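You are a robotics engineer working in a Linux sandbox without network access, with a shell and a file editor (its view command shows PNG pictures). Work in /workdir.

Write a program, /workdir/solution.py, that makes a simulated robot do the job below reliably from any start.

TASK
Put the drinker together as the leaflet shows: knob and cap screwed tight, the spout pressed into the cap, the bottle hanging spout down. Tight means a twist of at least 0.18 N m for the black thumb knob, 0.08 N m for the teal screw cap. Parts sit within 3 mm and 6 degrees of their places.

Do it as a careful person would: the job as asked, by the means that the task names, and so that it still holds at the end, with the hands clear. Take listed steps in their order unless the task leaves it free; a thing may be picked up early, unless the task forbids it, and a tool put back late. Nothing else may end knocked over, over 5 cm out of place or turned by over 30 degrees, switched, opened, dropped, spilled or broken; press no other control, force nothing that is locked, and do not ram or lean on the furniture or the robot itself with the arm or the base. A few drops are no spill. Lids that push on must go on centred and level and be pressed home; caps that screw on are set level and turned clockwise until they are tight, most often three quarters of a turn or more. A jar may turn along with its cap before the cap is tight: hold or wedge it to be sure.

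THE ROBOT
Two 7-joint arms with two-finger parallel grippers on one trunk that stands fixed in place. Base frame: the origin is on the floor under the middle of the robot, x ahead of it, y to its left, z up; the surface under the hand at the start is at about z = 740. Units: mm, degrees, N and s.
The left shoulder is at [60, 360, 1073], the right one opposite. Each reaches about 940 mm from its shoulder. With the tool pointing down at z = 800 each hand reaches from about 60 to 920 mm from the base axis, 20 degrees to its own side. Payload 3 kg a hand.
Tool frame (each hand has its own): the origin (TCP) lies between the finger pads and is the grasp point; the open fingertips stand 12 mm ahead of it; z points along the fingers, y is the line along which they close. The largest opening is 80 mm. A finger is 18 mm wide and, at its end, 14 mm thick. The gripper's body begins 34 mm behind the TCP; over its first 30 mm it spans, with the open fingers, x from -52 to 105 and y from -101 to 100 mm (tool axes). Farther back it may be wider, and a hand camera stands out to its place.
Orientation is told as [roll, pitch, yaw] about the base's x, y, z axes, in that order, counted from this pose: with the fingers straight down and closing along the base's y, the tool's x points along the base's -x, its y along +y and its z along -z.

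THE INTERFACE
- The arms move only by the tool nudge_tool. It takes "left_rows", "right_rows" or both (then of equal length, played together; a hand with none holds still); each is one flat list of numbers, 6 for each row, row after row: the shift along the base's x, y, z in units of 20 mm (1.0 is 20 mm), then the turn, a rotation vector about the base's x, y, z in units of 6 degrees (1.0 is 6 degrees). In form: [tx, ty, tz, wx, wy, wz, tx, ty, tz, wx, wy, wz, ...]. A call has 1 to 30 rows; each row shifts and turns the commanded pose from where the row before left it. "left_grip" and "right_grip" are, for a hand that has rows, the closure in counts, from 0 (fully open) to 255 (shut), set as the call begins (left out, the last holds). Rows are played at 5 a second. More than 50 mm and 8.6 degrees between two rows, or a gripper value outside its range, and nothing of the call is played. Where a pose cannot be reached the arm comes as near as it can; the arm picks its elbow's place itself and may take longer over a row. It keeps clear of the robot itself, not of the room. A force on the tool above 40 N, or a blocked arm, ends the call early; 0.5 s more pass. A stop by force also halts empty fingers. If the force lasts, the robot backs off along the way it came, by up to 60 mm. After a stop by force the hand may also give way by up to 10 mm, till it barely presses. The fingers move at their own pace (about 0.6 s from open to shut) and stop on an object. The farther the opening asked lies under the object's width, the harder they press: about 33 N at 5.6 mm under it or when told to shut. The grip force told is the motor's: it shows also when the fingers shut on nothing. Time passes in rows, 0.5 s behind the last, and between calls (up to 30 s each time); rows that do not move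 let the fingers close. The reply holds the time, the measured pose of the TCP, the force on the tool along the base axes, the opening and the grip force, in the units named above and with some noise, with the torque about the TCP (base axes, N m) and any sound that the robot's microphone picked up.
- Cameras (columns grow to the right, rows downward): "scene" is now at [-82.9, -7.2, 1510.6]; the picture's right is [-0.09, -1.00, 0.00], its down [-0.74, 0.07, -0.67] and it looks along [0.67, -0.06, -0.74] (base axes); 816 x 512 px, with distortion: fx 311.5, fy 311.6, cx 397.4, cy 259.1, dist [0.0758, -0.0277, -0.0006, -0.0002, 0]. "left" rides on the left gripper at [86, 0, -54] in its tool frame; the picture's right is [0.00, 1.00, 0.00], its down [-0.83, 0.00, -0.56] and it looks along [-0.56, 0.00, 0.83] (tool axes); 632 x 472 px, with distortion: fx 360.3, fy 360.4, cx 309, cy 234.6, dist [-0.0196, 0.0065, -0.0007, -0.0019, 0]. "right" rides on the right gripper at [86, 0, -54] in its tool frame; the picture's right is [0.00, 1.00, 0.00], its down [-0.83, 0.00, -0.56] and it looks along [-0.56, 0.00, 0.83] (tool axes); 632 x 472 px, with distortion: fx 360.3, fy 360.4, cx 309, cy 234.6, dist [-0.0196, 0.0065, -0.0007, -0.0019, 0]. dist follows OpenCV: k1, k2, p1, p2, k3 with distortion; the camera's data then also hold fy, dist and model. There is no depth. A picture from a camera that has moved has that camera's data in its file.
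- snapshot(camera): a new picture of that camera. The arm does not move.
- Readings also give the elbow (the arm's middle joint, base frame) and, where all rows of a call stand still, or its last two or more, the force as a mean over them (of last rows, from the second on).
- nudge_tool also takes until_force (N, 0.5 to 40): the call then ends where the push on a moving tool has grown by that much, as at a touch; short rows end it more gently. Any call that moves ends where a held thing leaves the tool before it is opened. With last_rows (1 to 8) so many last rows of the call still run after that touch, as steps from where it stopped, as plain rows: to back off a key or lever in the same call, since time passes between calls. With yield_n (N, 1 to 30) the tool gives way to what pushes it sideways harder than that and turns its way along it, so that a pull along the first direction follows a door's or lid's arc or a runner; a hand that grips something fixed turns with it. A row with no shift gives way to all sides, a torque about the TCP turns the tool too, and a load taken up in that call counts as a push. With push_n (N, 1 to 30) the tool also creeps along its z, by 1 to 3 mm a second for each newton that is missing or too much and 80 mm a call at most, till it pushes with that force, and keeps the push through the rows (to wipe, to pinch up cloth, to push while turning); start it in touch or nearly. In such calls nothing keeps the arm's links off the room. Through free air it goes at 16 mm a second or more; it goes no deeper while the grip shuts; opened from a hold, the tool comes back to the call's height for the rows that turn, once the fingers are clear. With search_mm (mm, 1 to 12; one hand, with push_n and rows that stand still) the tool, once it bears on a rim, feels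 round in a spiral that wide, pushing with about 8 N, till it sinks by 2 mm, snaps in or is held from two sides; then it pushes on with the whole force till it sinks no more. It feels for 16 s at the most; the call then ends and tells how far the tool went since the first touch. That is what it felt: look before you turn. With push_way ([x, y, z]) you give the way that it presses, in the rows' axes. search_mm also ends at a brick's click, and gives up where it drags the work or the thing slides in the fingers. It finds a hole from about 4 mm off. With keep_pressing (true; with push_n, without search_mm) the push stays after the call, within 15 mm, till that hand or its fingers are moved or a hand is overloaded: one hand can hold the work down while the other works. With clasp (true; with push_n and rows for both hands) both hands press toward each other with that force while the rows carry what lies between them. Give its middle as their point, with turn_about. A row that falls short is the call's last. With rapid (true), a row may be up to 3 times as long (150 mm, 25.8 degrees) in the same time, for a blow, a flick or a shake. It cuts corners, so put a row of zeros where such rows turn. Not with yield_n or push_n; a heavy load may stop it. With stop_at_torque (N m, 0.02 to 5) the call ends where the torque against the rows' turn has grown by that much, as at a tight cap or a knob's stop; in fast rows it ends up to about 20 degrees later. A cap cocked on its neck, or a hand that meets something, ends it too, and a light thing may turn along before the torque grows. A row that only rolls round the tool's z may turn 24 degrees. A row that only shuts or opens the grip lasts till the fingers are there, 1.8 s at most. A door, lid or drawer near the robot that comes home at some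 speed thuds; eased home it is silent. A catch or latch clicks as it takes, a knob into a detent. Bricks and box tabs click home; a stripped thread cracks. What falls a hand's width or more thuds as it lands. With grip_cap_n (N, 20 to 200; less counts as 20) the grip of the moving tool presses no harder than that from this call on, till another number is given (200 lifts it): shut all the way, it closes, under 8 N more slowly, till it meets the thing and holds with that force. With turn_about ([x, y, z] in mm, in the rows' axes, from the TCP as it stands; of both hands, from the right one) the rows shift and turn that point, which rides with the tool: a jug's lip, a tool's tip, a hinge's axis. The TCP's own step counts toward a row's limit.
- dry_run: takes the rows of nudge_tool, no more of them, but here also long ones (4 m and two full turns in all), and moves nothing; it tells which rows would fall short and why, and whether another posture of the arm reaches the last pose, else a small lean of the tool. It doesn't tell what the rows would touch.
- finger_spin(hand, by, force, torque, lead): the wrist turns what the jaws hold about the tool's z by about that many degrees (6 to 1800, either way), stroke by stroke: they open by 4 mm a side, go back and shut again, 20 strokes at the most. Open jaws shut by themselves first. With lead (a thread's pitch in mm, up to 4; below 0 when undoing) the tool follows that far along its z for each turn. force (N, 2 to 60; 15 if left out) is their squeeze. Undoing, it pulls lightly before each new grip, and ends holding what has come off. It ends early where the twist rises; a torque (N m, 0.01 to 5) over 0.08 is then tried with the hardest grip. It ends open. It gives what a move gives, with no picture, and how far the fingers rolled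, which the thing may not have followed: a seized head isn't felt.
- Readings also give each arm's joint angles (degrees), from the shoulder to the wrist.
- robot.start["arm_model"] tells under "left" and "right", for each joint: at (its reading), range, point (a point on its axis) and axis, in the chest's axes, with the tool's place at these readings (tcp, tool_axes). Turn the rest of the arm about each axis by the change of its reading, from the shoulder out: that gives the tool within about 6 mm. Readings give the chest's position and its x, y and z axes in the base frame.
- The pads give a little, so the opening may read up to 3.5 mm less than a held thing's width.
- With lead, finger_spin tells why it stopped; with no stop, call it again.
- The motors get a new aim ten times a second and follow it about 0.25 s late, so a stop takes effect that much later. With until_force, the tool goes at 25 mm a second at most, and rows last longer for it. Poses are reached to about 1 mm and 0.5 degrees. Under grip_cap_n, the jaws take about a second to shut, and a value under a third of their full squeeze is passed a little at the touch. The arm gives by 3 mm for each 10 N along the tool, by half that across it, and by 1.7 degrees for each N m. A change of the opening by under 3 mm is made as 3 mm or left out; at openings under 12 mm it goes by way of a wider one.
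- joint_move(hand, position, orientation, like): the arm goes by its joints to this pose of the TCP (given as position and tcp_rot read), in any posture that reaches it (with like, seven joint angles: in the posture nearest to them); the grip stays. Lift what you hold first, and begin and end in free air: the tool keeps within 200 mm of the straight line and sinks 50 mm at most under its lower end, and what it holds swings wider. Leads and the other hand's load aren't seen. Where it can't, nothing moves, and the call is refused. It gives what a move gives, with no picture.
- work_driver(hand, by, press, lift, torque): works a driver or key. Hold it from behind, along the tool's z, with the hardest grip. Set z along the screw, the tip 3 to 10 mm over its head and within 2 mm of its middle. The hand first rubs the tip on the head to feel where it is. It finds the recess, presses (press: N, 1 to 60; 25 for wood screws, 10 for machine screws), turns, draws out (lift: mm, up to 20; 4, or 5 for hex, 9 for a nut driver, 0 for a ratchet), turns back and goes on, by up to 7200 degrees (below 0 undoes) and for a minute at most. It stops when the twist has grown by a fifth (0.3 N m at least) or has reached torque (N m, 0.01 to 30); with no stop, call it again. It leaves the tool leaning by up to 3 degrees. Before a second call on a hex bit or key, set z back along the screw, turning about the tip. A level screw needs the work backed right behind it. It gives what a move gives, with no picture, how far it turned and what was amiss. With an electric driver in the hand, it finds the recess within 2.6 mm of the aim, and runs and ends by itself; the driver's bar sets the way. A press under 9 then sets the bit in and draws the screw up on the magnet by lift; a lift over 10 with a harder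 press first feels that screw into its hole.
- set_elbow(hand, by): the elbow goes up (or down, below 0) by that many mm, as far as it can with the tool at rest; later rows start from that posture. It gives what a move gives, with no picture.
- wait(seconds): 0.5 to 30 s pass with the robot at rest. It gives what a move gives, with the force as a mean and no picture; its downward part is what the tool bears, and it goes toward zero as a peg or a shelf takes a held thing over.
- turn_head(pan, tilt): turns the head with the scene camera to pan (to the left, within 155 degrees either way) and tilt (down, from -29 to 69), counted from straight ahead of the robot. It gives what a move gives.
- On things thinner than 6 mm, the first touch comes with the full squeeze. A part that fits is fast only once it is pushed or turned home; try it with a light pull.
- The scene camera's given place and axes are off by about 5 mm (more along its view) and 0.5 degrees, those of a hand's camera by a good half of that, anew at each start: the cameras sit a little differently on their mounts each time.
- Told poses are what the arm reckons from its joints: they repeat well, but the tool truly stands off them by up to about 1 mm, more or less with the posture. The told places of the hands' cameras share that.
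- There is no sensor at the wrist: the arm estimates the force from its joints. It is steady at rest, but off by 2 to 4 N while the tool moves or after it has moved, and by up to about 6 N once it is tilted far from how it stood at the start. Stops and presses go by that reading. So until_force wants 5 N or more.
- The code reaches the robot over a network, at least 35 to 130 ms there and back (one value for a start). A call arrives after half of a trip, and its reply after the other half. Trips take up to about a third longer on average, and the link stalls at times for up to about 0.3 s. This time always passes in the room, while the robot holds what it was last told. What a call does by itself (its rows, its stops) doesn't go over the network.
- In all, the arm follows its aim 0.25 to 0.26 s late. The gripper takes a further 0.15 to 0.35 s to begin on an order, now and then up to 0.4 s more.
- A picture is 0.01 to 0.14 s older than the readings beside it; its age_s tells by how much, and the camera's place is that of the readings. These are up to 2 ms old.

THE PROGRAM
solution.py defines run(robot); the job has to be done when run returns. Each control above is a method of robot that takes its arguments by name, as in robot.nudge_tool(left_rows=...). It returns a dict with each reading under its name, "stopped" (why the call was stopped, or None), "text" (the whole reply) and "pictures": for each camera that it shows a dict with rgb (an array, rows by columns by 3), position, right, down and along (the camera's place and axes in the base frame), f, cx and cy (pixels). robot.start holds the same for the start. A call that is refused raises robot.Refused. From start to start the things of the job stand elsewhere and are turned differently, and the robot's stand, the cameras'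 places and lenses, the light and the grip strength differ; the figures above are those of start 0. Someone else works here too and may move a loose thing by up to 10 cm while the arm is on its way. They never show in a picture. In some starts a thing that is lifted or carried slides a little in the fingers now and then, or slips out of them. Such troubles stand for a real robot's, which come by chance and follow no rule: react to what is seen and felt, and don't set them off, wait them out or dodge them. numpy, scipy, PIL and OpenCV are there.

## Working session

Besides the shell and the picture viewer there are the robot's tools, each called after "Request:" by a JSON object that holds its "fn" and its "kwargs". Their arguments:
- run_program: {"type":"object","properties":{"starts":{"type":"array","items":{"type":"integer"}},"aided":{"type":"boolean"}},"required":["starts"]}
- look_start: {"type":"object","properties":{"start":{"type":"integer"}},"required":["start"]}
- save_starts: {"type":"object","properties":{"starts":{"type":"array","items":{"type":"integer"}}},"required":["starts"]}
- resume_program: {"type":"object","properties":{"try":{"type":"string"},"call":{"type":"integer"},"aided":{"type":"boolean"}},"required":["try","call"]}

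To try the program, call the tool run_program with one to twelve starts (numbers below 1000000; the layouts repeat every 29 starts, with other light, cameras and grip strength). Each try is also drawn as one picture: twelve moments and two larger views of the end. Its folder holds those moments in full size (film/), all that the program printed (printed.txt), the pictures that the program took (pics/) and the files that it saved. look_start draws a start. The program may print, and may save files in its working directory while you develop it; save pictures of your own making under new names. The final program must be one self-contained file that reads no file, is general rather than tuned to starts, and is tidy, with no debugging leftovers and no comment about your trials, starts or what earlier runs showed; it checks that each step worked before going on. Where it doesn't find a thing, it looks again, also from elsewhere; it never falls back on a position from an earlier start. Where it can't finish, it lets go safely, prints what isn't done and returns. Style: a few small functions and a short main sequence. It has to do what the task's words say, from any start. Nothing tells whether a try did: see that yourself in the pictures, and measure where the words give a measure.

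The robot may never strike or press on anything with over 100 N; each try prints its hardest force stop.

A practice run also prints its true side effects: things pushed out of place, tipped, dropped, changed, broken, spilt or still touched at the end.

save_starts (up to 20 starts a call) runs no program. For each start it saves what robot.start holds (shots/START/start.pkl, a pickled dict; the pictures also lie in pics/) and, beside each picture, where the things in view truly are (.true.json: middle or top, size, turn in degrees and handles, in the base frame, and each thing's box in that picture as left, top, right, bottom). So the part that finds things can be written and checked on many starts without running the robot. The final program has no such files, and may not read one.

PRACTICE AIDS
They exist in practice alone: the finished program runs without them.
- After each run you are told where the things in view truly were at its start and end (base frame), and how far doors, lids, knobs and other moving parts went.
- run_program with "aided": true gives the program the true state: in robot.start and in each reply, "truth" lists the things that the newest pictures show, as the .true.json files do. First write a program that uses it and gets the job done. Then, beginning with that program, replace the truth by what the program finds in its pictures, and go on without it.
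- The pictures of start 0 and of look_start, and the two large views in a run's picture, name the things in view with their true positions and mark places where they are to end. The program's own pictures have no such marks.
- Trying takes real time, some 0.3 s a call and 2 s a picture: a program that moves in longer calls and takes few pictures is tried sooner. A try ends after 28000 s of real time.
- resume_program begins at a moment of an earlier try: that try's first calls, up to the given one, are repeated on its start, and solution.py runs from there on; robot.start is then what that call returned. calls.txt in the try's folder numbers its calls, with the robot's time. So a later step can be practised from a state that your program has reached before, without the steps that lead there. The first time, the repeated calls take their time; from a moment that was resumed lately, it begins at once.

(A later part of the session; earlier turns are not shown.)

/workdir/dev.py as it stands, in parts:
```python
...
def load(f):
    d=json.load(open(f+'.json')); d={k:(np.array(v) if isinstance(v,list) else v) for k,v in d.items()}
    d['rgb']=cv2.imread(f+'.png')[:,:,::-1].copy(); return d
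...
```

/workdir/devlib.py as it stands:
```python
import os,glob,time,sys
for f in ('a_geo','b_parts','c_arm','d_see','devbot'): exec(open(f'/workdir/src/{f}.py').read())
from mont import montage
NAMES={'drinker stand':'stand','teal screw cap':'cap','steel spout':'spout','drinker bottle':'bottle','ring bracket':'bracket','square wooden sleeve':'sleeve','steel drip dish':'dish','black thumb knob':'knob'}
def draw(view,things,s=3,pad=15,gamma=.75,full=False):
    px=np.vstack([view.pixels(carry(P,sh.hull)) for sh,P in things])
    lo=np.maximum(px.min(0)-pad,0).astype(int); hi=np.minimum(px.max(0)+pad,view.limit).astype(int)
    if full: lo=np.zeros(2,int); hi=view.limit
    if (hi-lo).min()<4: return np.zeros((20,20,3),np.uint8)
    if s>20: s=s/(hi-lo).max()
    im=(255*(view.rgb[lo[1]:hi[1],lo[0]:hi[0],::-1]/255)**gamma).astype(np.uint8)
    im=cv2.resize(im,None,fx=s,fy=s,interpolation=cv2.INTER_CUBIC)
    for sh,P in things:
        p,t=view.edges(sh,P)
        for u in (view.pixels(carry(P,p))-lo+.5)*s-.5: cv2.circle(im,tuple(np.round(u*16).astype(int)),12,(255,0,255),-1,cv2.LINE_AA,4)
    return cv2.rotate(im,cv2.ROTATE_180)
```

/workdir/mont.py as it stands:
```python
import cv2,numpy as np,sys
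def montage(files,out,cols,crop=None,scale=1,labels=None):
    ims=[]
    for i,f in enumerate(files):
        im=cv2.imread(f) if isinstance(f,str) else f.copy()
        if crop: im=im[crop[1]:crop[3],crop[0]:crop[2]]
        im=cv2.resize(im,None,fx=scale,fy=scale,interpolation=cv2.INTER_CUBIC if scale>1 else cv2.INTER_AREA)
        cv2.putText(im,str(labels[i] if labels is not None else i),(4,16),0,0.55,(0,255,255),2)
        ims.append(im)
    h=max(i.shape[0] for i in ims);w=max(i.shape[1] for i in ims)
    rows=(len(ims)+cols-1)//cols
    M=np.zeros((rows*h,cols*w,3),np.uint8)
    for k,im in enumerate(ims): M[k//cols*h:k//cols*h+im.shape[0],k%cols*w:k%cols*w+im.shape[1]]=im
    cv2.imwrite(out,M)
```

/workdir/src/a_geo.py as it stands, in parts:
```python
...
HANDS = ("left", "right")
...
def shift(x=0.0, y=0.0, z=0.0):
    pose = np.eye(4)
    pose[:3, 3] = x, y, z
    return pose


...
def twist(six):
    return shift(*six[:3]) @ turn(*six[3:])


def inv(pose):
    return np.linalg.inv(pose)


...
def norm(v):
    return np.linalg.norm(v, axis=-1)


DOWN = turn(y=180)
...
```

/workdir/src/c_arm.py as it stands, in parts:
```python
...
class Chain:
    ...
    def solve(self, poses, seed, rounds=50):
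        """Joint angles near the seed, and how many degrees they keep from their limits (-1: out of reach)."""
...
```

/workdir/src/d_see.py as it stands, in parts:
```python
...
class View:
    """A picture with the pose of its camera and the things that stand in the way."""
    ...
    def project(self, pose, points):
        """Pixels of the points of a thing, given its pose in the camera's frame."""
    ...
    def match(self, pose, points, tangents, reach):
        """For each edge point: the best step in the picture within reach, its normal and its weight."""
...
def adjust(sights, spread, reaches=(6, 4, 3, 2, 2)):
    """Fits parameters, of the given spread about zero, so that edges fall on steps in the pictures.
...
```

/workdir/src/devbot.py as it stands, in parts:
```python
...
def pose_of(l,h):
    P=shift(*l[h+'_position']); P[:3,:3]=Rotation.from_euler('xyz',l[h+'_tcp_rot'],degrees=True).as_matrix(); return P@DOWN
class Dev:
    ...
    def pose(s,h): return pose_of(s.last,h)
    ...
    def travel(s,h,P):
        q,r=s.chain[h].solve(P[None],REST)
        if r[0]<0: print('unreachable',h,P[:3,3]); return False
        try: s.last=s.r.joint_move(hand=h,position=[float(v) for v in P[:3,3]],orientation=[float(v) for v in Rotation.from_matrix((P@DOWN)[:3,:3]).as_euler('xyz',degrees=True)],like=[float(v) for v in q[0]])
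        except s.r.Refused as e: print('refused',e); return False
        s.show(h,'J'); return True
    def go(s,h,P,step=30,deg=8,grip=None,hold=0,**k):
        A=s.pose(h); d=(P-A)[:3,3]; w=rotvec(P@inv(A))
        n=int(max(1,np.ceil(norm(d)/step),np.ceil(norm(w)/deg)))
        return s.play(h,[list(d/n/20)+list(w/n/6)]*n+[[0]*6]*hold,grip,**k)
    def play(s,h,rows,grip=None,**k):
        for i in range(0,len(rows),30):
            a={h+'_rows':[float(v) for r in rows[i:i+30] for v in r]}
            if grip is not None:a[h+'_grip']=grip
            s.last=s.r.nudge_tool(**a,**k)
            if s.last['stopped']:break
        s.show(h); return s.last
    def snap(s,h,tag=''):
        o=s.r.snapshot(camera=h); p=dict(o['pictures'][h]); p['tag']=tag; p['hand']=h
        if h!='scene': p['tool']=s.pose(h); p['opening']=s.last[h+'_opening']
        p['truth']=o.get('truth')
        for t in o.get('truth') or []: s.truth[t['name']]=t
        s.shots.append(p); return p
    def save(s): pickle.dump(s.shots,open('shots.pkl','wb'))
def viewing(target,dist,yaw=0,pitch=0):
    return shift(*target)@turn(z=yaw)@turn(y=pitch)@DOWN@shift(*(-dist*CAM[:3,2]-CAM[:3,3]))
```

View /workdir/v/a.png

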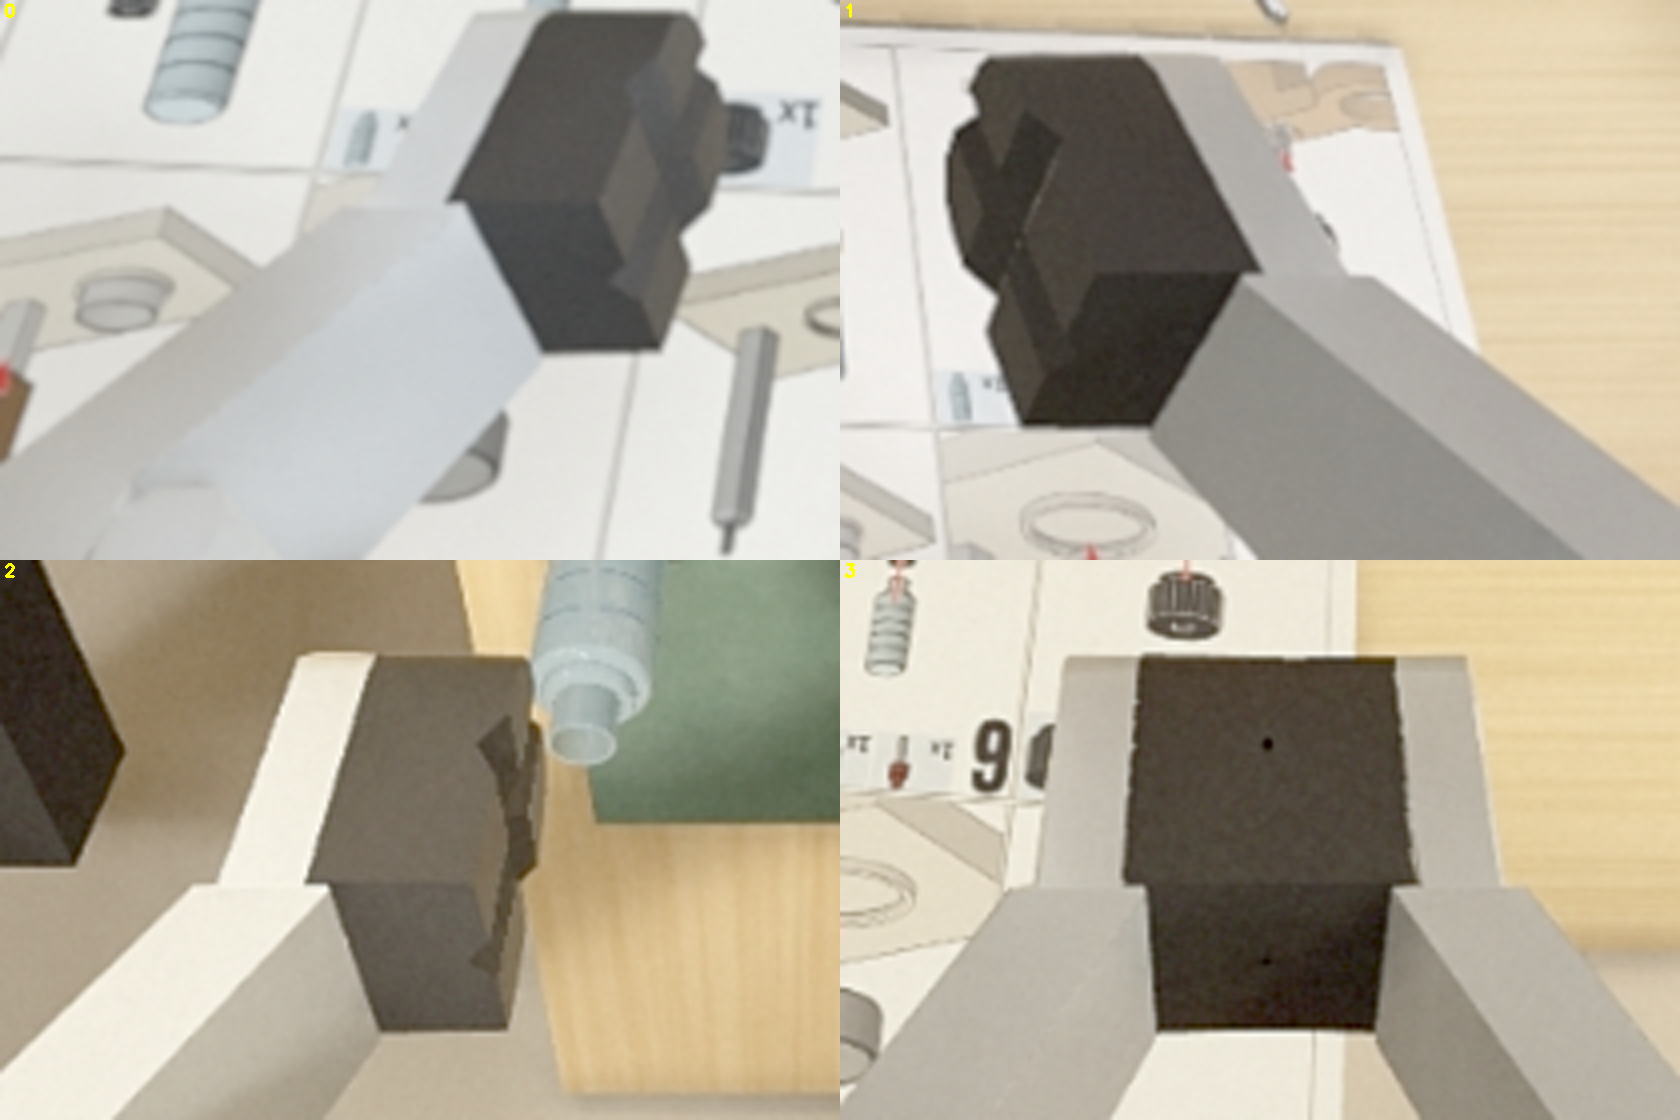

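```bash
cd /workdir; cat > t4.py <<'E'
from devlib import *
def pad(d,w):
    zt,yb,zr,yd=d[:4]; xn=8.7; xf=-8.7+d[4]
    segs=[((xn,1.5,zt),(xn,8.5,zt)),((xn,yb,-4.5),(xn,yb,10)),((xf,1.5,zr),(xf,7,zr)),((-7,yd,zr),(7,yd,zr))]
    P=[];T=[]
    for s in (1,-1):
        for a,b in segs:
            a=(np.array(a)+[0,w/2,0])*[1,s,1]; b=(np.array(b)+[0,w/2,0])*[1,s,1]
            P.append(np.linspace(a,b,12));T.append(np.tile((b-a)/norm(b-a),(12,1)))
    return np.vstack(P),np.vstack(T)
def calib(v,tool,w,d):
    p,t=pad(d,w); C=inv(v.told)@tool
    best=None
    for g in [(0,0)]+[(a,b) for a in (-3,0,3) for b in (-3,0,3) if a or b]:
        x,sh=adjust([(v,(p,t),lambda x:inv(twist(x+np.r_[g,0,0,0,0]))@C)],[4,4,4,.3,.3,.3],(14,10,6,4,3,2,2))
        if best is None or sh>best[1]+.02: best=x+np.r_[g,0,0,0,0],sh
    return best
if __name__=='__main__':
    D=[]
    for s in range(29):
        st=pickle.load(open(f'shots/{s}/start.pkl','rb'))
        for h in HANDS:
            v=View(st['pictures'][h]); v.rgb=None; D.append((s,h,v,pose_of(st,h),st[h+'_opening']))
    d=np.array([11.3,10,-6,8.7,0])
    for it in range(4):
        X=[];A=np.eye(5)*1.;b=np.zeros(5);SH=[]
        for s,h,v,tool,w in D:
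            x,sh=calib(v,tool,w,d);X.append(x);SH.append(sh)
            C=lambda x:inv(twist(x))@inv(v.told)@tool
            p,t=pad(d,w);_,n,cl,off=v.match(C(x),p,t,3);u=v.project(C(x),p)
            J=np.array([((v.project(C(x),pad(d+1e-3*e,w)[0])-u)*n).sum(1)/1e-3 for e in np.eye(5)]+[((v.project(C(x+1e-3*e),p)-u)*n).sum(1)/1e-3 for e in np.eye(6)])
            wt=cl/(1+off**2); H=(J*wt)@J.T; g=(J*wt)@off; sp=np.array([2,2,2,.3,.3,.3]); H[5:,5:]+=np.diag(sp**-2.)*10; g[5:]-=x/sp**2*10
            K=H[:5,5:]@np.linalg.inv(H[5:,5:]); A+=H[:5,:5]-K@H[5:,:5]; b+=g[:5]-K@g[5:]
        d=d+np.linalg.solve(A,b);X=np.array(X);print(d,X.mean(0),X.std(0),np.mean(SH),np.min(SH))
    for (s,h,v,tool,w),x,sh in list(zip(D,X,SH))[:16]:
        print(s,h,(inv(tool)@v.told)[:3,3],(inv(tool)@v.told@twist(x))[:3,3],x[3:],round(sh,2))
E
python3 t4.py
```

```text
[11.54  9.59 -6.58  7.32  2.22] [ 0.38  0.03 -0.91 -0.03  0.02  0.02] [2.19 2.1  2.57 0.07 0.14 0.29] 0.6659290822401523 0.450712885821548
[11.46  9.5  -7.23  6.51  3.65] [ 0.1   0.1  -0.13  0.02  0.01  0.  ] [2.15 2.03 2.37 0.05 0.2  0.41] 0.6680638990793984 0.4511740571217747
[11.23  9.35 -7.83  5.84  4.69] [ 0.32 -0.05 -0.11  0.02  0.02  0.04] [2.14 2.08 2.22 0.04 0.15 0.3 ] 0.6426530588139873 0.4709625878096107
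[11.06  9.3  -8.18  5.54  5.16] [0.38 0.02 0.04 0.02 0.01 0.  ] [2.12 1.95 2.03 0.03 0.13 0.23] 0.5974548844381894 0.4686980386706033
0 left [ 87.8  -0.3 -53.8] [ 86.97  -0.52 -49.64] [-0.01 -0.02 -0.06] 0.65
0 right [ 87.    0.5 -54.2] [ 89.74   2.02 -51.78] [-0.01 -0.02  0.13] 0.51
1 left [ 85.3   1.6 -53.6] [ 84.36  -2.7  -54.81] [ 0.04 -0.03  0.13] 0.64
1 right [ 85.11   0.36 -54.3 ] [ 84.4    0.95 -49.76] [ 0.02 -0.3  -0.65] 0.68
2 left [ 87.71   0.56 -53.75] [ 89.36  -1.39 -54.16] [0.02 0.27 0.18] 0.53
2 right [ 86.6    0.86 -54.15] [ 85.78   1.73 -52.22] [0.   0.2  0.11] 0.52
3 left [ 85.    -1.35 -53.6 ] [ 89.41  -0.39 -56.06] [0.05 0.07 0.08] 0.64
3 right [ 86.1  -1.  -54.2] [ 87.49  -0.88 -52.79] [0.04 0.09 0.23] 0.65
4 left [ 86.4    1.84 -53.8 ] [ 87.78  -1.74 -53.2 ] [ 0.01 -0.07 -0.05] 0.56
4 right [ 85.69   0.85 -54.25] [ 85.85   1.56 -53.98] [ 0.04 -0.03 -0.15] 0.49
5 left [ 86.5  -1.1 -53.7] [ 88.03  -0.67 -57.61] [0.07 0.11 0.2 ] 0.63
5 right [ 86.71  -0.4  -54.25] [ 84.41  -0.08 -50.78] [0.09 0.09 0.06] 0.78
6 left [ 87.1  -1.3 -53.7] [ 85.97   3.02 -52.42] [0.08 0.24 0.17] 0.66
6 right [ 86.7  -0.1 -54.2] [ 85.51  -0.46 -53.94] [-0.01  0.05  0.03] 0.66
7 left [ 85.1  -0.4 -53.7] [ 86.94   3.79 -54.88] [-0.01 -0.05  0.03] 0.58
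7 right [ 86.   -0.7 -54. ] [ 83.92  -0.57 -53.27] [ 0.02 -0.19 -0.09] 0.64
```

```bash
cd /workdir; cat src/a_geo.py src/c_arm.py src/devbot.py > solution.py; cat >> solution.py <<'E'
def run(robot):
    b=Dev(robot); b.show=lambda *a:None
    b.shots.append(dict(robot.start['pictures']['scene'],tag='scene',hand='scene',truth=robot.start['truth']))
    T=lambda n:b.truth[n]['centre']
    c=np.array(T('drinker stand') if 'drinker stand' in b.truth else [573,10,0.]); c[2]=757
    for h,s in zip(HANDS,(1,-1)): b.travel(h,viewing(c+[0,s*200,0],385,0,20))
    for h in HANDS: b.snap(h,'survey')
    rng=np.random.default_rng(int(abs(robot.start['left_position'][0])*10))
    for h,s in zip(HANDS,(1,-1)): b.travel(h,shift(450,s*420,1100)@DOWN)
    for h,s in zip(HANDS,(1,-1)):
        for n in ['drinker stand','teal screw cap','steel spout','drinker bottle','ring bracket','square wooden sleeve','steel drip dish','black thumb knob']:
            p=np.array(T(n))
            if p[1]*s<0 and n!='drinker stand':continue
            b.travel(h,shift(p[0]-50,p[1],1000)@DOWN)
            if b.travel(h,viewing(p+[0,0,10],215,-s*rng.uniform(-30,60),0)): b.snap(h,n)
            b.go(h,shift(0,0,60)@b.pose(h))
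        b.travel(h,viewing(c+[0,s*200,0],300,0,30))
        for g in (100,190):
            b.play(h,[[0]*6]*3,g); b.snap(h,'fingers')
        b.travel(h,shift(450,s*420,1100)@DOWN)
    b.save()
E
```

```text
(no output)
```

Request:
{"fn": "run_program", "kwargs": {"starts": [6,10,13,19,21,25], "aided": true}}

```text
start 6: the program ran to its end; ended at 68 s after 52 calls; force stops 0; side effects: none; picture: runs/008_start6/film.png
truly, at the start (base frame, mm): steel drip dish middle [464.0, 64.0, 764.0], turned 28.0 degrees; square wooden sleeve middle [354.0, 24.0, 785.0], turned 140.0 degrees; ring bracket middle [632.0, 216.0, 760.0], turned 100.0 degrees; drinker bottle middle [404.0, -403.0, 807.0], turned -97.0 degrees; black thumb knob middle [431.0, 132.0, 765.0], turned -131.0 degrees; teal screw cap middle [355.0, -254.0, 769.0], turned 161.0 degrees; steel spout middle [594.0, -93.0, 765.0], turned 71.0 degrees; drinker leaflet middle [755.0, -58.0, 873.0], turned -86.0 degrees; drinker stand middle [473.0, -90.0, 814.0], turned -90.0 degrees; drinker kit board middle [473.0, -90.0, 759.0], turned -90.0 degrees
truly, at the end (base frame, mm): steel drip dish middle [464.0, 64.0, 764.0], turned 28.0 degrees; square wooden sleeve middle [354.0, 24.0, 785.0], turned 140.0 degrees; ring bracket middle [632.0, 216.0, 760.0], turned 100.0 degrees; drinker bottle middle [404.0, -403.0, 807.0], turned -97.0 degrees; black thumb knob middle [431.0, 132.0, 765.0], turned -131.0 degrees; teal screw cap middle [355.0, -254.0, 769.0], turned 161.0 degrees; steel spout middle [594.0, -93.0, 765.0], turned 71.0 degrees
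unreachable right [ 320.91 -246.16  902.74]

start 10: the program ran to its end; ended at 63 s after 54 calls; force stops 0; side effects: none; picture: runs/008_start10/film.png
truly, at the start (base frame, mm): steel drip dish middle [497.0, 190.0, 764.0], turned 45.0 degrees; square wooden sleeve middle [735.0, 271.0, 752.0], turned 88.0 degrees; ring bracket middle [383.0, 187.0, 766.0], turned 176.0 degrees; drinker bottle middle [540.0, -165.0, 807.0], turned -61.0 degrees; black thumb knob middle [656.0, 87.0, 765.0], turned -88.0 degrees; teal screw cap middle [623.0, -264.0, 769.0], turned -27.0 degrees; steel spout middle [662.0, 36.0, 765.0], turned 170.0 degrees; drinker stand middle [523.0, 10.0, 814.0], turned -90.0 degrees; drinker kit board middle [523.0, 10.0, 759.0], turned -90.0 degrees; drinker leaflet middle [834.0, -4.0, 873.0], turned -93.0 degrees
truly, at the end (base frame, mm): steel drip dish middle [497.0, 190.0, 764.0], turned 45.0 degrees; square wooden sleeve middle [735.0, 271.0, 752.0], turned 88.0 degrees; ring bracket middle [383.0, 187.0, 766.0], turned 176.0 degrees; drinker bottle middle [540.0, -165.0, 807.0], turned -61.0 degrees; black thumb knob middle [656.0, 87.0, 765.0], turned -88.0 degrees; teal screw cap middle [623.0, -264.0, 769.0], turned -27.0 degrees; steel spout middle [662.0, 36.0, 765.0], turned 170.0 degrees

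start 13: the program ran to its end; ended at 68 s after 54 calls; force stops 0; side effects: none; picture: runs/008_start13/film.png
truly, at the start (base frame, mm): steel drip dish middle [511.0, -6.0, 764.0], turned -171.0 degrees; square wooden sleeve middle [538.0, 214.0, 785.0], turned -132.0 degrees; ring bracket middle [803.0, 235.0, 758.0], turned 97.0 degrees; drinker bottle middle [749.0, -49.0, 807.0], turned 101.0 degrees; black thumb knob middle [488.0, 65.0, 765.0], turned -121.0 degrees; teal screw cap middle [671.0, -246.0, 769.0], turned 93.0 degrees; steel spout middle [495.0, -94.0, 765.0], turned -61.0 degrees; drinker stand middle [623.0, -40.0, 814.0], turned -90.0 degrees; drinker kit board middle [623.0, -40.0, 759.0], turned -90.0 degrees
truly, at the end (base frame, mm): steel drip dish middle [511.0, -6.0, 764.0], turned -171.0 degrees; square wooden sleeve middle [538.0, 214.0, 785.0], turned -132.0 degrees; ring bracket middle [803.0, 235.0, 758.0], turned 97.0 degrees; drinker bottle middle [749.0, -49.0, 807.0], turned 101.0 degrees; black thumb knob middle [488.0, 65.0, 765.0], turned -121.0 degrees; teal screw cap middle [671.0, -246.0, 769.0], turned 93.0 degrees; steel spout middle [495.0, -94.0, 765.0], turned -61.0 degrees

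start 19: the program ran to its end; ended at 65 s after 54 calls; force stops 0; side effects: none; picture: runs/008_start19/film.png
truly, at the start (base frame, mm): steel drip dish middle [440.0, 107.0, 764.0], turned -64.0 degrees; square wooden sleeve middle [510.0, 223.0, 785.0], turned 91.0 degrees; ring bracket middle [394.0, -77.0, 754.0], turned 90.0 degrees; drinker bottle middle [499.0, -334.0, 807.0], turned -14.0 degrees; black thumb knob middle [557.0, 296.0, 765.0], turned -145.0 degrees; teal screw cap middle [646.0, 57.0, 769.0], turned -127.0 degrees; steel spout middle [583.0, -197.0, 765.0], turned 32.0 degrees; drinker stand middle [523.0, -40.0, 814.0], turned -90.0 degrees; drinker kit board middle [523.0, -40.0, 759.0], turned -90.0 degrees; drinker leaflet middle [818.0, -67.0, 873.0], turned -95.0 degrees
truly, at the end (base frame, mm): steel drip dish middle [440.0, 107.0, 764.0], turned -64.0 degrees; square wooden sleeve middle [510.0, 223.0, 785.0], turned 91.0 degrees; ring bracket middle [394.0, -77.0, 754.0], turned 90.0 degrees; drinker bottle middle [499.0, -334.0, 807.0], turned -14.0 degrees; black thumb knob middle [557.0, 296.0, 765.0], turned -145.0 degrees; teal screw cap middle [646.0, 57.0, 769.0], turned -127.0 degrees; steel spout middle [583.0, -197.0, 765.0], turned 32.0 degrees

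start 21: the program ran to its end; ended at 69 s after 54 calls; force stops 0; side effects: none; picture: runs/008_start21/film.png
truly, at the start (base frame, mm): steel drip dish middle [726.0, 96.0, 764.0], turned 94.0 degrees; square wooden sleeve middle [644.0, 191.0, 785.0], turned 71.0 degrees; ring bracket middle [562.0, 237.0, 773.0], turned -174.0 degrees; drinker bottle middle [702.0, -198.0, 807.0], turned -94.0 degrees; black thumb knob middle [817.0, 272.0, 748.0], turned 109.0 degrees; teal screw cap middle [508.0, -196.0, 769.0], turned 120.0 degrees; steel spout middle [621.0, -200.0, 765.0], turned 73.0 degrees; drinker stand middle [623.0, 10.0, 814.0], turned -90.0 degrees; drinker kit board middle [623.0, 10.0, 759.0], turned -90.0 degrees; drinker leaflet middle [910.0, -40.0, 873.0], turned -93.0 degrees
truly, at the end (base frame, mm): steel drip dish middle [726.0, 96.0, 764.0], turned 94.0 degrees; square wooden sleeve middle [644.0, 191.0, 785.0], turned 71.0 degrees; ring bracket middle [562.0, 237.0, 773.0], turned -174.0 degrees; drinker bottle middle [702.0, -198.0, 807.0], turned -94.0 degrees; black thumb knob middle [817.0, 272.0, 748.0], turned 109.0 degrees; teal screw cap middle [508.0, -196.0, 769.0], turned 120.0 degrees; steel spout middle [621.0, -200.0, 765.0], turned 73.0 degrees

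start 25: the program ran to its end; ended at 64 s after 52 calls; force stops 0; side effects: none; picture: runs/008_start25/film.png
truly, at the start (base frame, mm): steel drip dish middle [588.0, 74.0, 764.0], turned -156.0 degrees; square wooden sleeve middle [464.0, 219.0, 785.0], turned -131.0 degrees; ring bracket middle [319.0, 174.0, 760.0], turned -59.0 degrees; drinker bottle middle [325.0, -13.0, 807.0], turned 147.0 degrees; black thumb knob middle [418.0, 295.0, 765.0], turned 83.0 degrees; teal screw cap middle [355.0, -146.0, 769.0], turned -134.0 degrees; steel spout middle [504.0, -112.0, 765.0], turned 67.0 degrees; drinker leaflet middle [762.0, 99.0, 873.0], turned -91.0 degrees; drinker stand middle [473.0, 10.0, 814.0], turned -90.0 degrees; drinker kit board middle [473.0, 10.0, 759.0], turned -90.0 degrees
truly, at the end (base frame, mm): steel drip dish middle [588.0, 74.0, 764.0], turned -156.0 degrees; square wooden sleeve middle [464.0, 219.0, 785.0], turned -131.0 degrees; ring bracket middle [319.0, 174.0, 760.0], turned -59.0 degrees; drinker bottle middle [325.0, -13.0, 807.0], turned 147.0 degrees; black thumb knob middle [418.0, 295.0, 765.0], turned 83.0 degrees; teal screw cap middle [355.0, -146.0, 769.0], turned -134.0 degrees; steel spout middle [504.0, -112.0, 765.0], turned 67.0 degrees
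unreachable left [298.8  202.56 893.74]
```

Request:
{"fn": "run_program", "kwargs": {"starts": [30,32,36,37,41,46,49,53], "aided": true}}

```text
start 30: the program ran to its end; ended at 63 s after 54 calls; force stops 0; side effects: none; picture: runs/009_start30/film.png
truly, at the start (base frame, mm): steel drip dish middle [434.0, 132.0, 764.0], turned 58.0 degrees; square wooden sleeve middle [404.0, -116.0, 785.0], turned -90.0 degrees; ring bracket middle [592.0, 301.0, 766.0], turned -96.0 degrees; drinker bottle middle [461.0, -187.0, 807.0], turned -41.0 degrees; black thumb knob middle [619.0, -47.0, 765.0], turned -31.0 degrees; teal screw cap middle [388.0, 47.0, 769.0], turned 22.0 degrees; steel spout middle [658.0, -209.0, 765.0], turned 23.0 degrees; drinker stand middle [523.0, -40.0, 814.0], turned -90.0 degrees; drinker kit board middle [523.0, -40.0, 759.0], turned -90.0 degrees; drinker leaflet middle [832.0, -20.0, 873.0], turned -96.0 degrees
truly, at the end (base frame, mm): steel drip dish middle [434.0, 132.0, 764.0], turned 58.0 degrees; square wooden sleeve middle [404.0, -116.0, 785.0], turned -90.0 degrees; ring bracket middle [592.0, 301.0, 766.0], turned -96.0 degrees; drinker bottle middle [461.0, -187.0, 807.0], turned -41.0 degrees; black thumb knob middle [619.0, -47.0, 765.0], turned -31.0 degrees; teal screw cap middle [388.0, 47.0, 769.0], turned 22.0 degrees; steel spout middle [658.0, -209.0, 765.0], turned 23.0 degrees

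start 32: the program ran to its end; ended at 71 s after 54 calls; force stops 0; side effects: none; picture: runs/009_start32/film.png
truly, at the start (base frame, mm): steel drip dish middle [539.0, 148.0, 764.0], turned -56.0 degrees; square wooden sleeve middle [716.0, 201.0, 785.0], turned 78.0 degrees; ring bracket middle [647.0, 248.0, 766.0], turned -171.0 degrees; drinker bottle middle [628.0, -274.0, 807.0], turned -95.0 degrees; black thumb knob middle [537.0, 214.0, 765.0], turned 21.0 degrees; teal screw cap middle [639.0, -88.0, 769.0], turned 65.0 degrees; steel spout middle [427.0, -85.0, 765.0], turned 138.0 degrees; drinker stand middle [573.0, 10.0, 814.0], turned -90.0 degrees; drinker kit board middle [573.0, 10.0, 759.0], turned -90.0 degrees; drinker leaflet middle [871.0, -5.0, 873.0], turned -83.0 degrees
truly, at the end (base frame, mm): steel drip dish middle [539.0, 148.0, 764.0], turned -56.0 degrees; square wooden sleeve middle [716.0, 201.0, 785.0], turned 78.0 degrees; ring bracket middle [647.0, 248.0, 766.0], turned -171.0 degrees; drinker bottle middle [628.0, -274.0, 807.0], turned -95.0 degrees; black thumb knob middle [537.0, 214.0, 765.0], turned 21.0 degrees; teal screw cap middle [639.0, -88.0, 769.0], turned 65.0 degrees; steel spout middle [427.0, -85.0, 765.0], turned 138.0 degrees

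start 36: the program ran to its end; ended at 68 s after 54 calls; force stops 0; side effects: none; picture: runs/009_start36/film.png
truly, at the start (base frame, mm): steel drip dish middle [583.0, 239.0, 764.0], turned 153.0 degrees; square wooden sleeve middle [523.0, -150.0, 785.0], turned -149.0 degrees; ring bracket middle [424.0, 246.0, 766.0], turned -112.0 degrees; drinker bottle middle [378.0, 33.0, 807.0], turned -113.0 degrees; black thumb knob middle [516.0, 311.0, 765.0], turned -142.0 degrees; teal screw cap middle [521.0, 94.0, 769.0], turned -70.0 degrees; steel spout middle [589.0, -287.0, 765.0], turned 10.0 degrees; drinker stand middle [523.0, 10.0, 814.0], turned -90.0 degrees; drinker kit board middle [523.0, 10.0, 759.0], turned -90.0 degrees; drinker leaflet middle [813.0, -2.0, 873.0], turned -89.0 degrees
truly, at the end (base frame, mm): steel drip dish middle [583.0, 239.0, 764.0], turned 153.0 degrees; square wooden sleeve middle [523.0, -150.0, 785.0], turned -149.0 degrees; ring bracket middle [424.0, 246.0, 766.0], turned -112.0 degrees; drinker bottle middle [378.0, 33.0, 807.0], turned -113.0 degrees; black thumb knob middle [516.0, 311.0, 765.0], turned -142.0 degrees; teal screw cap middle [521.0, 94.0, 769.0], turned -70.0 degrees; steel spout middle [589.0, -287.0, 765.0], turned 10.0 degrees

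start 37: the program ran to its end; ended at 69 s after 54 calls; force stops 0; side effects: none; picture: runs/009_start37/film.png
truly, at the start (base frame, mm): steel drip dish middle [486.0, -27.0, 764.0], turned -66.0 degrees; square wooden sleeve middle [722.0, -270.0, 785.0], turned -51.0 degrees; ring bracket middle [564.0, 117.0, 766.0], turned -5.0 degrees; drinker bottle middle [548.0, -302.0, 807.0], turned -125.0 degrees; black thumb knob middle [715.0, 8.0, 765.0], turned -90.0 degrees; teal screw cap middle [676.0, -331.0, 769.0], turned 93.0 degrees; steel spout middle [754.0, -147.0, 765.0], turned -155.0 degrees; drinker stand middle [623.0, -90.0, 814.0], turned -90.0 degrees; drinker kit board middle [623.0, -90.0, 759.0], turned -90.0 degrees
truly, at the end (base frame, mm): steel drip dish middle [486.0, -27.0, 764.0], turned -66.0 degrees; square wooden sleeve middle [722.0, -270.0, 785.0], turned -51.0 degrees; ring bracket middle [564.0, 117.0, 766.0], turned -5.0 degrees; drinker bottle middle [548.0, -302.0, 807.0], turned -125.0 degrees; black thumb knob middle [715.0, 8.0, 765.0], turned -90.0 degrees; teal screw cap middle [676.0, -331.0, 769.0], turned 93.0 degrees; steel spout middle [754.0, -147.0, 765.0], turned -155.0 degrees

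start 41: the program ran to its end; ended at 72 s after 54 calls; force stops 0; side effects: none; picture: runs/009_start41/film.png
truly, at the start (base frame, mm): steel drip dish middle [549.0, 194.0, 764.0], turned 139.0 degrees; square wooden sleeve middle [530.0, 32.0, 785.0], turned 9.0 degrees; ring bracket middle [592.0, 318.0, 766.0], turned -104.0 degrees; drinker bottle middle [593.0, 119.0, 807.0], turned 105.0 degrees; black thumb knob middle [744.0, 278.0, 765.0], turned 126.0 degrees; teal screw cap middle [675.0, -255.0, 769.0], turned 58.0 degrees; steel spout middle [760.0, -105.0, 765.0], turned -18.0 degrees; drinker stand middle [623.0, 10.0, 814.0], turned -90.0 degrees; drinker kit board middle [623.0, 10.0, 759.0], turned -90.0 degrees; drinker leaflet middle [916.0, 108.0, 873.0], turned -87.0 degrees
truly, at the end (base frame, mm): steel drip dish middle [549.0, 194.0, 764.0], turned 139.0 degrees; square wooden sleeve middle [530.0, 32.0, 785.0], turned 9.0 degrees; ring bracket middle [592.0, 318.0, 766.0], turned -104.0 degrees; drinker bottle middle [593.0, 119.0, 807.0], turned 105.0 degrees; black thumb knob middle [744.0, 278.0, 765.0], turned 126.0 degrees; teal screw cap middle [675.0, -255.0, 769.0], turned 58.0 degrees; steel spout middle [760.0, -105.0, 765.0], turned -18.0 degrees

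start 46: the program ran to its end; ended at 68 s after 54 calls; force stops 0; side effects: none; picture: runs/009_start46/film.png
truly, at the start (base frame, mm): steel drip dish middle [794.0, -52.0, 764.0], turned -39.0 degrees; square wooden sleeve middle [610.0, 320.0, 785.0], turned 160.0 degrees; ring bracket middle [697.0, 359.0, 766.0], turned -151.0 degrees; drinker bottle middle [538.0, 90.0, 807.0], turned 147.0 degrees; black thumb knob middle [812.0, 31.0, 765.0], turned -99.0 degrees; teal screw cap middle [760.0, -284.0, 769.0], turned 143.0 degrees; steel spout middle [696.0, -167.0, 765.0], turned -47.0 degrees; drinker stand middle [673.0, 10.0, 814.0], turned -90.0 degrees; drinker kit board middle [673.0, 10.0, 759.0], turned -90.0 degrees
truly, at the end (base frame, mm): steel drip dish middle [794.0, -52.0, 764.0], turned -39.0 degrees; square wooden sleeve middle [610.0, 320.0, 785.0], turned 160.0 degrees; ring bracket middle [697.0, 359.0, 766.0], turned -151.0 degrees; drinker bottle middle [538.0, 90.0, 807.0], turned 147.0 degrees; black thumb knob middle [812.0, 31.0, 765.0], turned -99.0 degrees; teal screw cap middle [760.0, -284.0, 769.0], turned 143.0 degrees; steel spout middle [696.0, -167.0, 765.0], turned -47.0 degrees

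start 49: the program ran to its end; ended at 68 s after 54 calls; force stops 0; side effects: none; picture: runs/009_start49/film.png
truly, at the start (base frame, mm): steel drip dish middle [516.0, 236.0, 764.0], turned 99.0 degrees; square wooden sleeve middle [501.0, 93.0, 785.0], turned 42.0 degrees; ring bracket middle [657.0, 386.0, 769.0], turned -68.0 degrees; drinker bottle middle [681.0, -204.0, 807.0], turned 65.0 degrees; black thumb knob middle [541.0, 402.0, 765.0], turned -128.0 degrees; teal screw cap middle [578.0, -205.0, 769.0], turned -139.0 degrees; steel spout middle [568.0, 8.0, 765.0], turned -59.0 degrees; drinker stand middle [623.0, 110.0, 814.0], turned -90.0 degrees; drinker kit board middle [623.0, 110.0, 759.0], turned -90.0 degrees
truly, at the end (base frame, mm): steel drip dish middle [516.0, 236.0, 764.0], turned 99.0 degrees; square wooden sleeve middle [501.0, 93.0, 785.0], turned 42.0 degrees; ring bracket middle [657.0, 386.0, 769.0], turned -68.0 degrees; drinker bottle middle [681.0, -204.0, 807.0], turned 65.0 degrees; black thumb knob middle [541.0, 402.0, 765.0], turned -128.0 degrees; teal screw cap middle [578.0, -205.0, 769.0], turned -139.0 degrees; steel spout middle [568.0, 8.0, 765.0], turned -59.0 degrees

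start 53: the program ran to its end; ended at 63 s after 54 calls; force stops 0; side effects: none; picture: runs/009_start53/film.png
truly, at the start (base frame, mm): steel drip dish middle [463.0, -63.0, 764.0], turned 46.0 degrees; square wooden sleeve middle [466.0, 20.0, 785.0], turned 20.0 degrees; ring bracket middle [586.0, 82.0, 771.0], turned 158.0 degrees; drinker bottle middle [455.0, -197.0, 807.0], turned -68.0 degrees; black thumb knob middle [455.0, 180.0, 765.0], turned -74.0 degrees; teal screw cap middle [461.0, 111.0, 769.0], turned -80.0 degrees; steel spout middle [603.0, -379.0, 765.0], turned -95.0 degrees; drinker stand middle [573.0, -40.0, 814.0], turned -90.0 degrees; drinker kit board middle [573.0, -40.0, 759.0], turned -90.0 degrees; drinker leaflet middle [884.0, -71.0, 873.0], turned -91.0 degrees
truly, at the end (base frame, mm): steel drip dish middle [463.0, -63.0, 764.0], turned 46.0 degrees; square wooden sleeve middle [466.0, 20.0, 785.0], turned 20.0 degrees; ring bracket middle [586.0, 82.0, 771.0], turned 158.0 degrees; drinker bottle middle [455.0, -197.0, 807.0], turned -68.0 degrees; black thumb knob middle [455.0, 180.0, 765.0], turned -74.0 degrees; teal screw cap middle [461.0, 111.0, 769.0], turned -80.0 degrees; steel spout middle [603.0, -379.0, 765.0], turned -95.0 degrees
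```

```bash
cd /workdir; cat > t5.py <<'E'
from devlib import *
R=sorted(glob.glob('runs/00[89]_*'))
ims=[];lab=[]
for r in R[:6]:
    S=pickle.load(open(r+'/shots.pkl','rb'))
    for p in S:
        if p['tag']=='survey': ims.append(p['rgb'][::-1,::-1,::-1].copy());lab.append(r[9:]+p['hand'])
montage(ims,'v/a.png',4,None,.8,lab)
E
python3 t5.py
```

```text
(no output)
```

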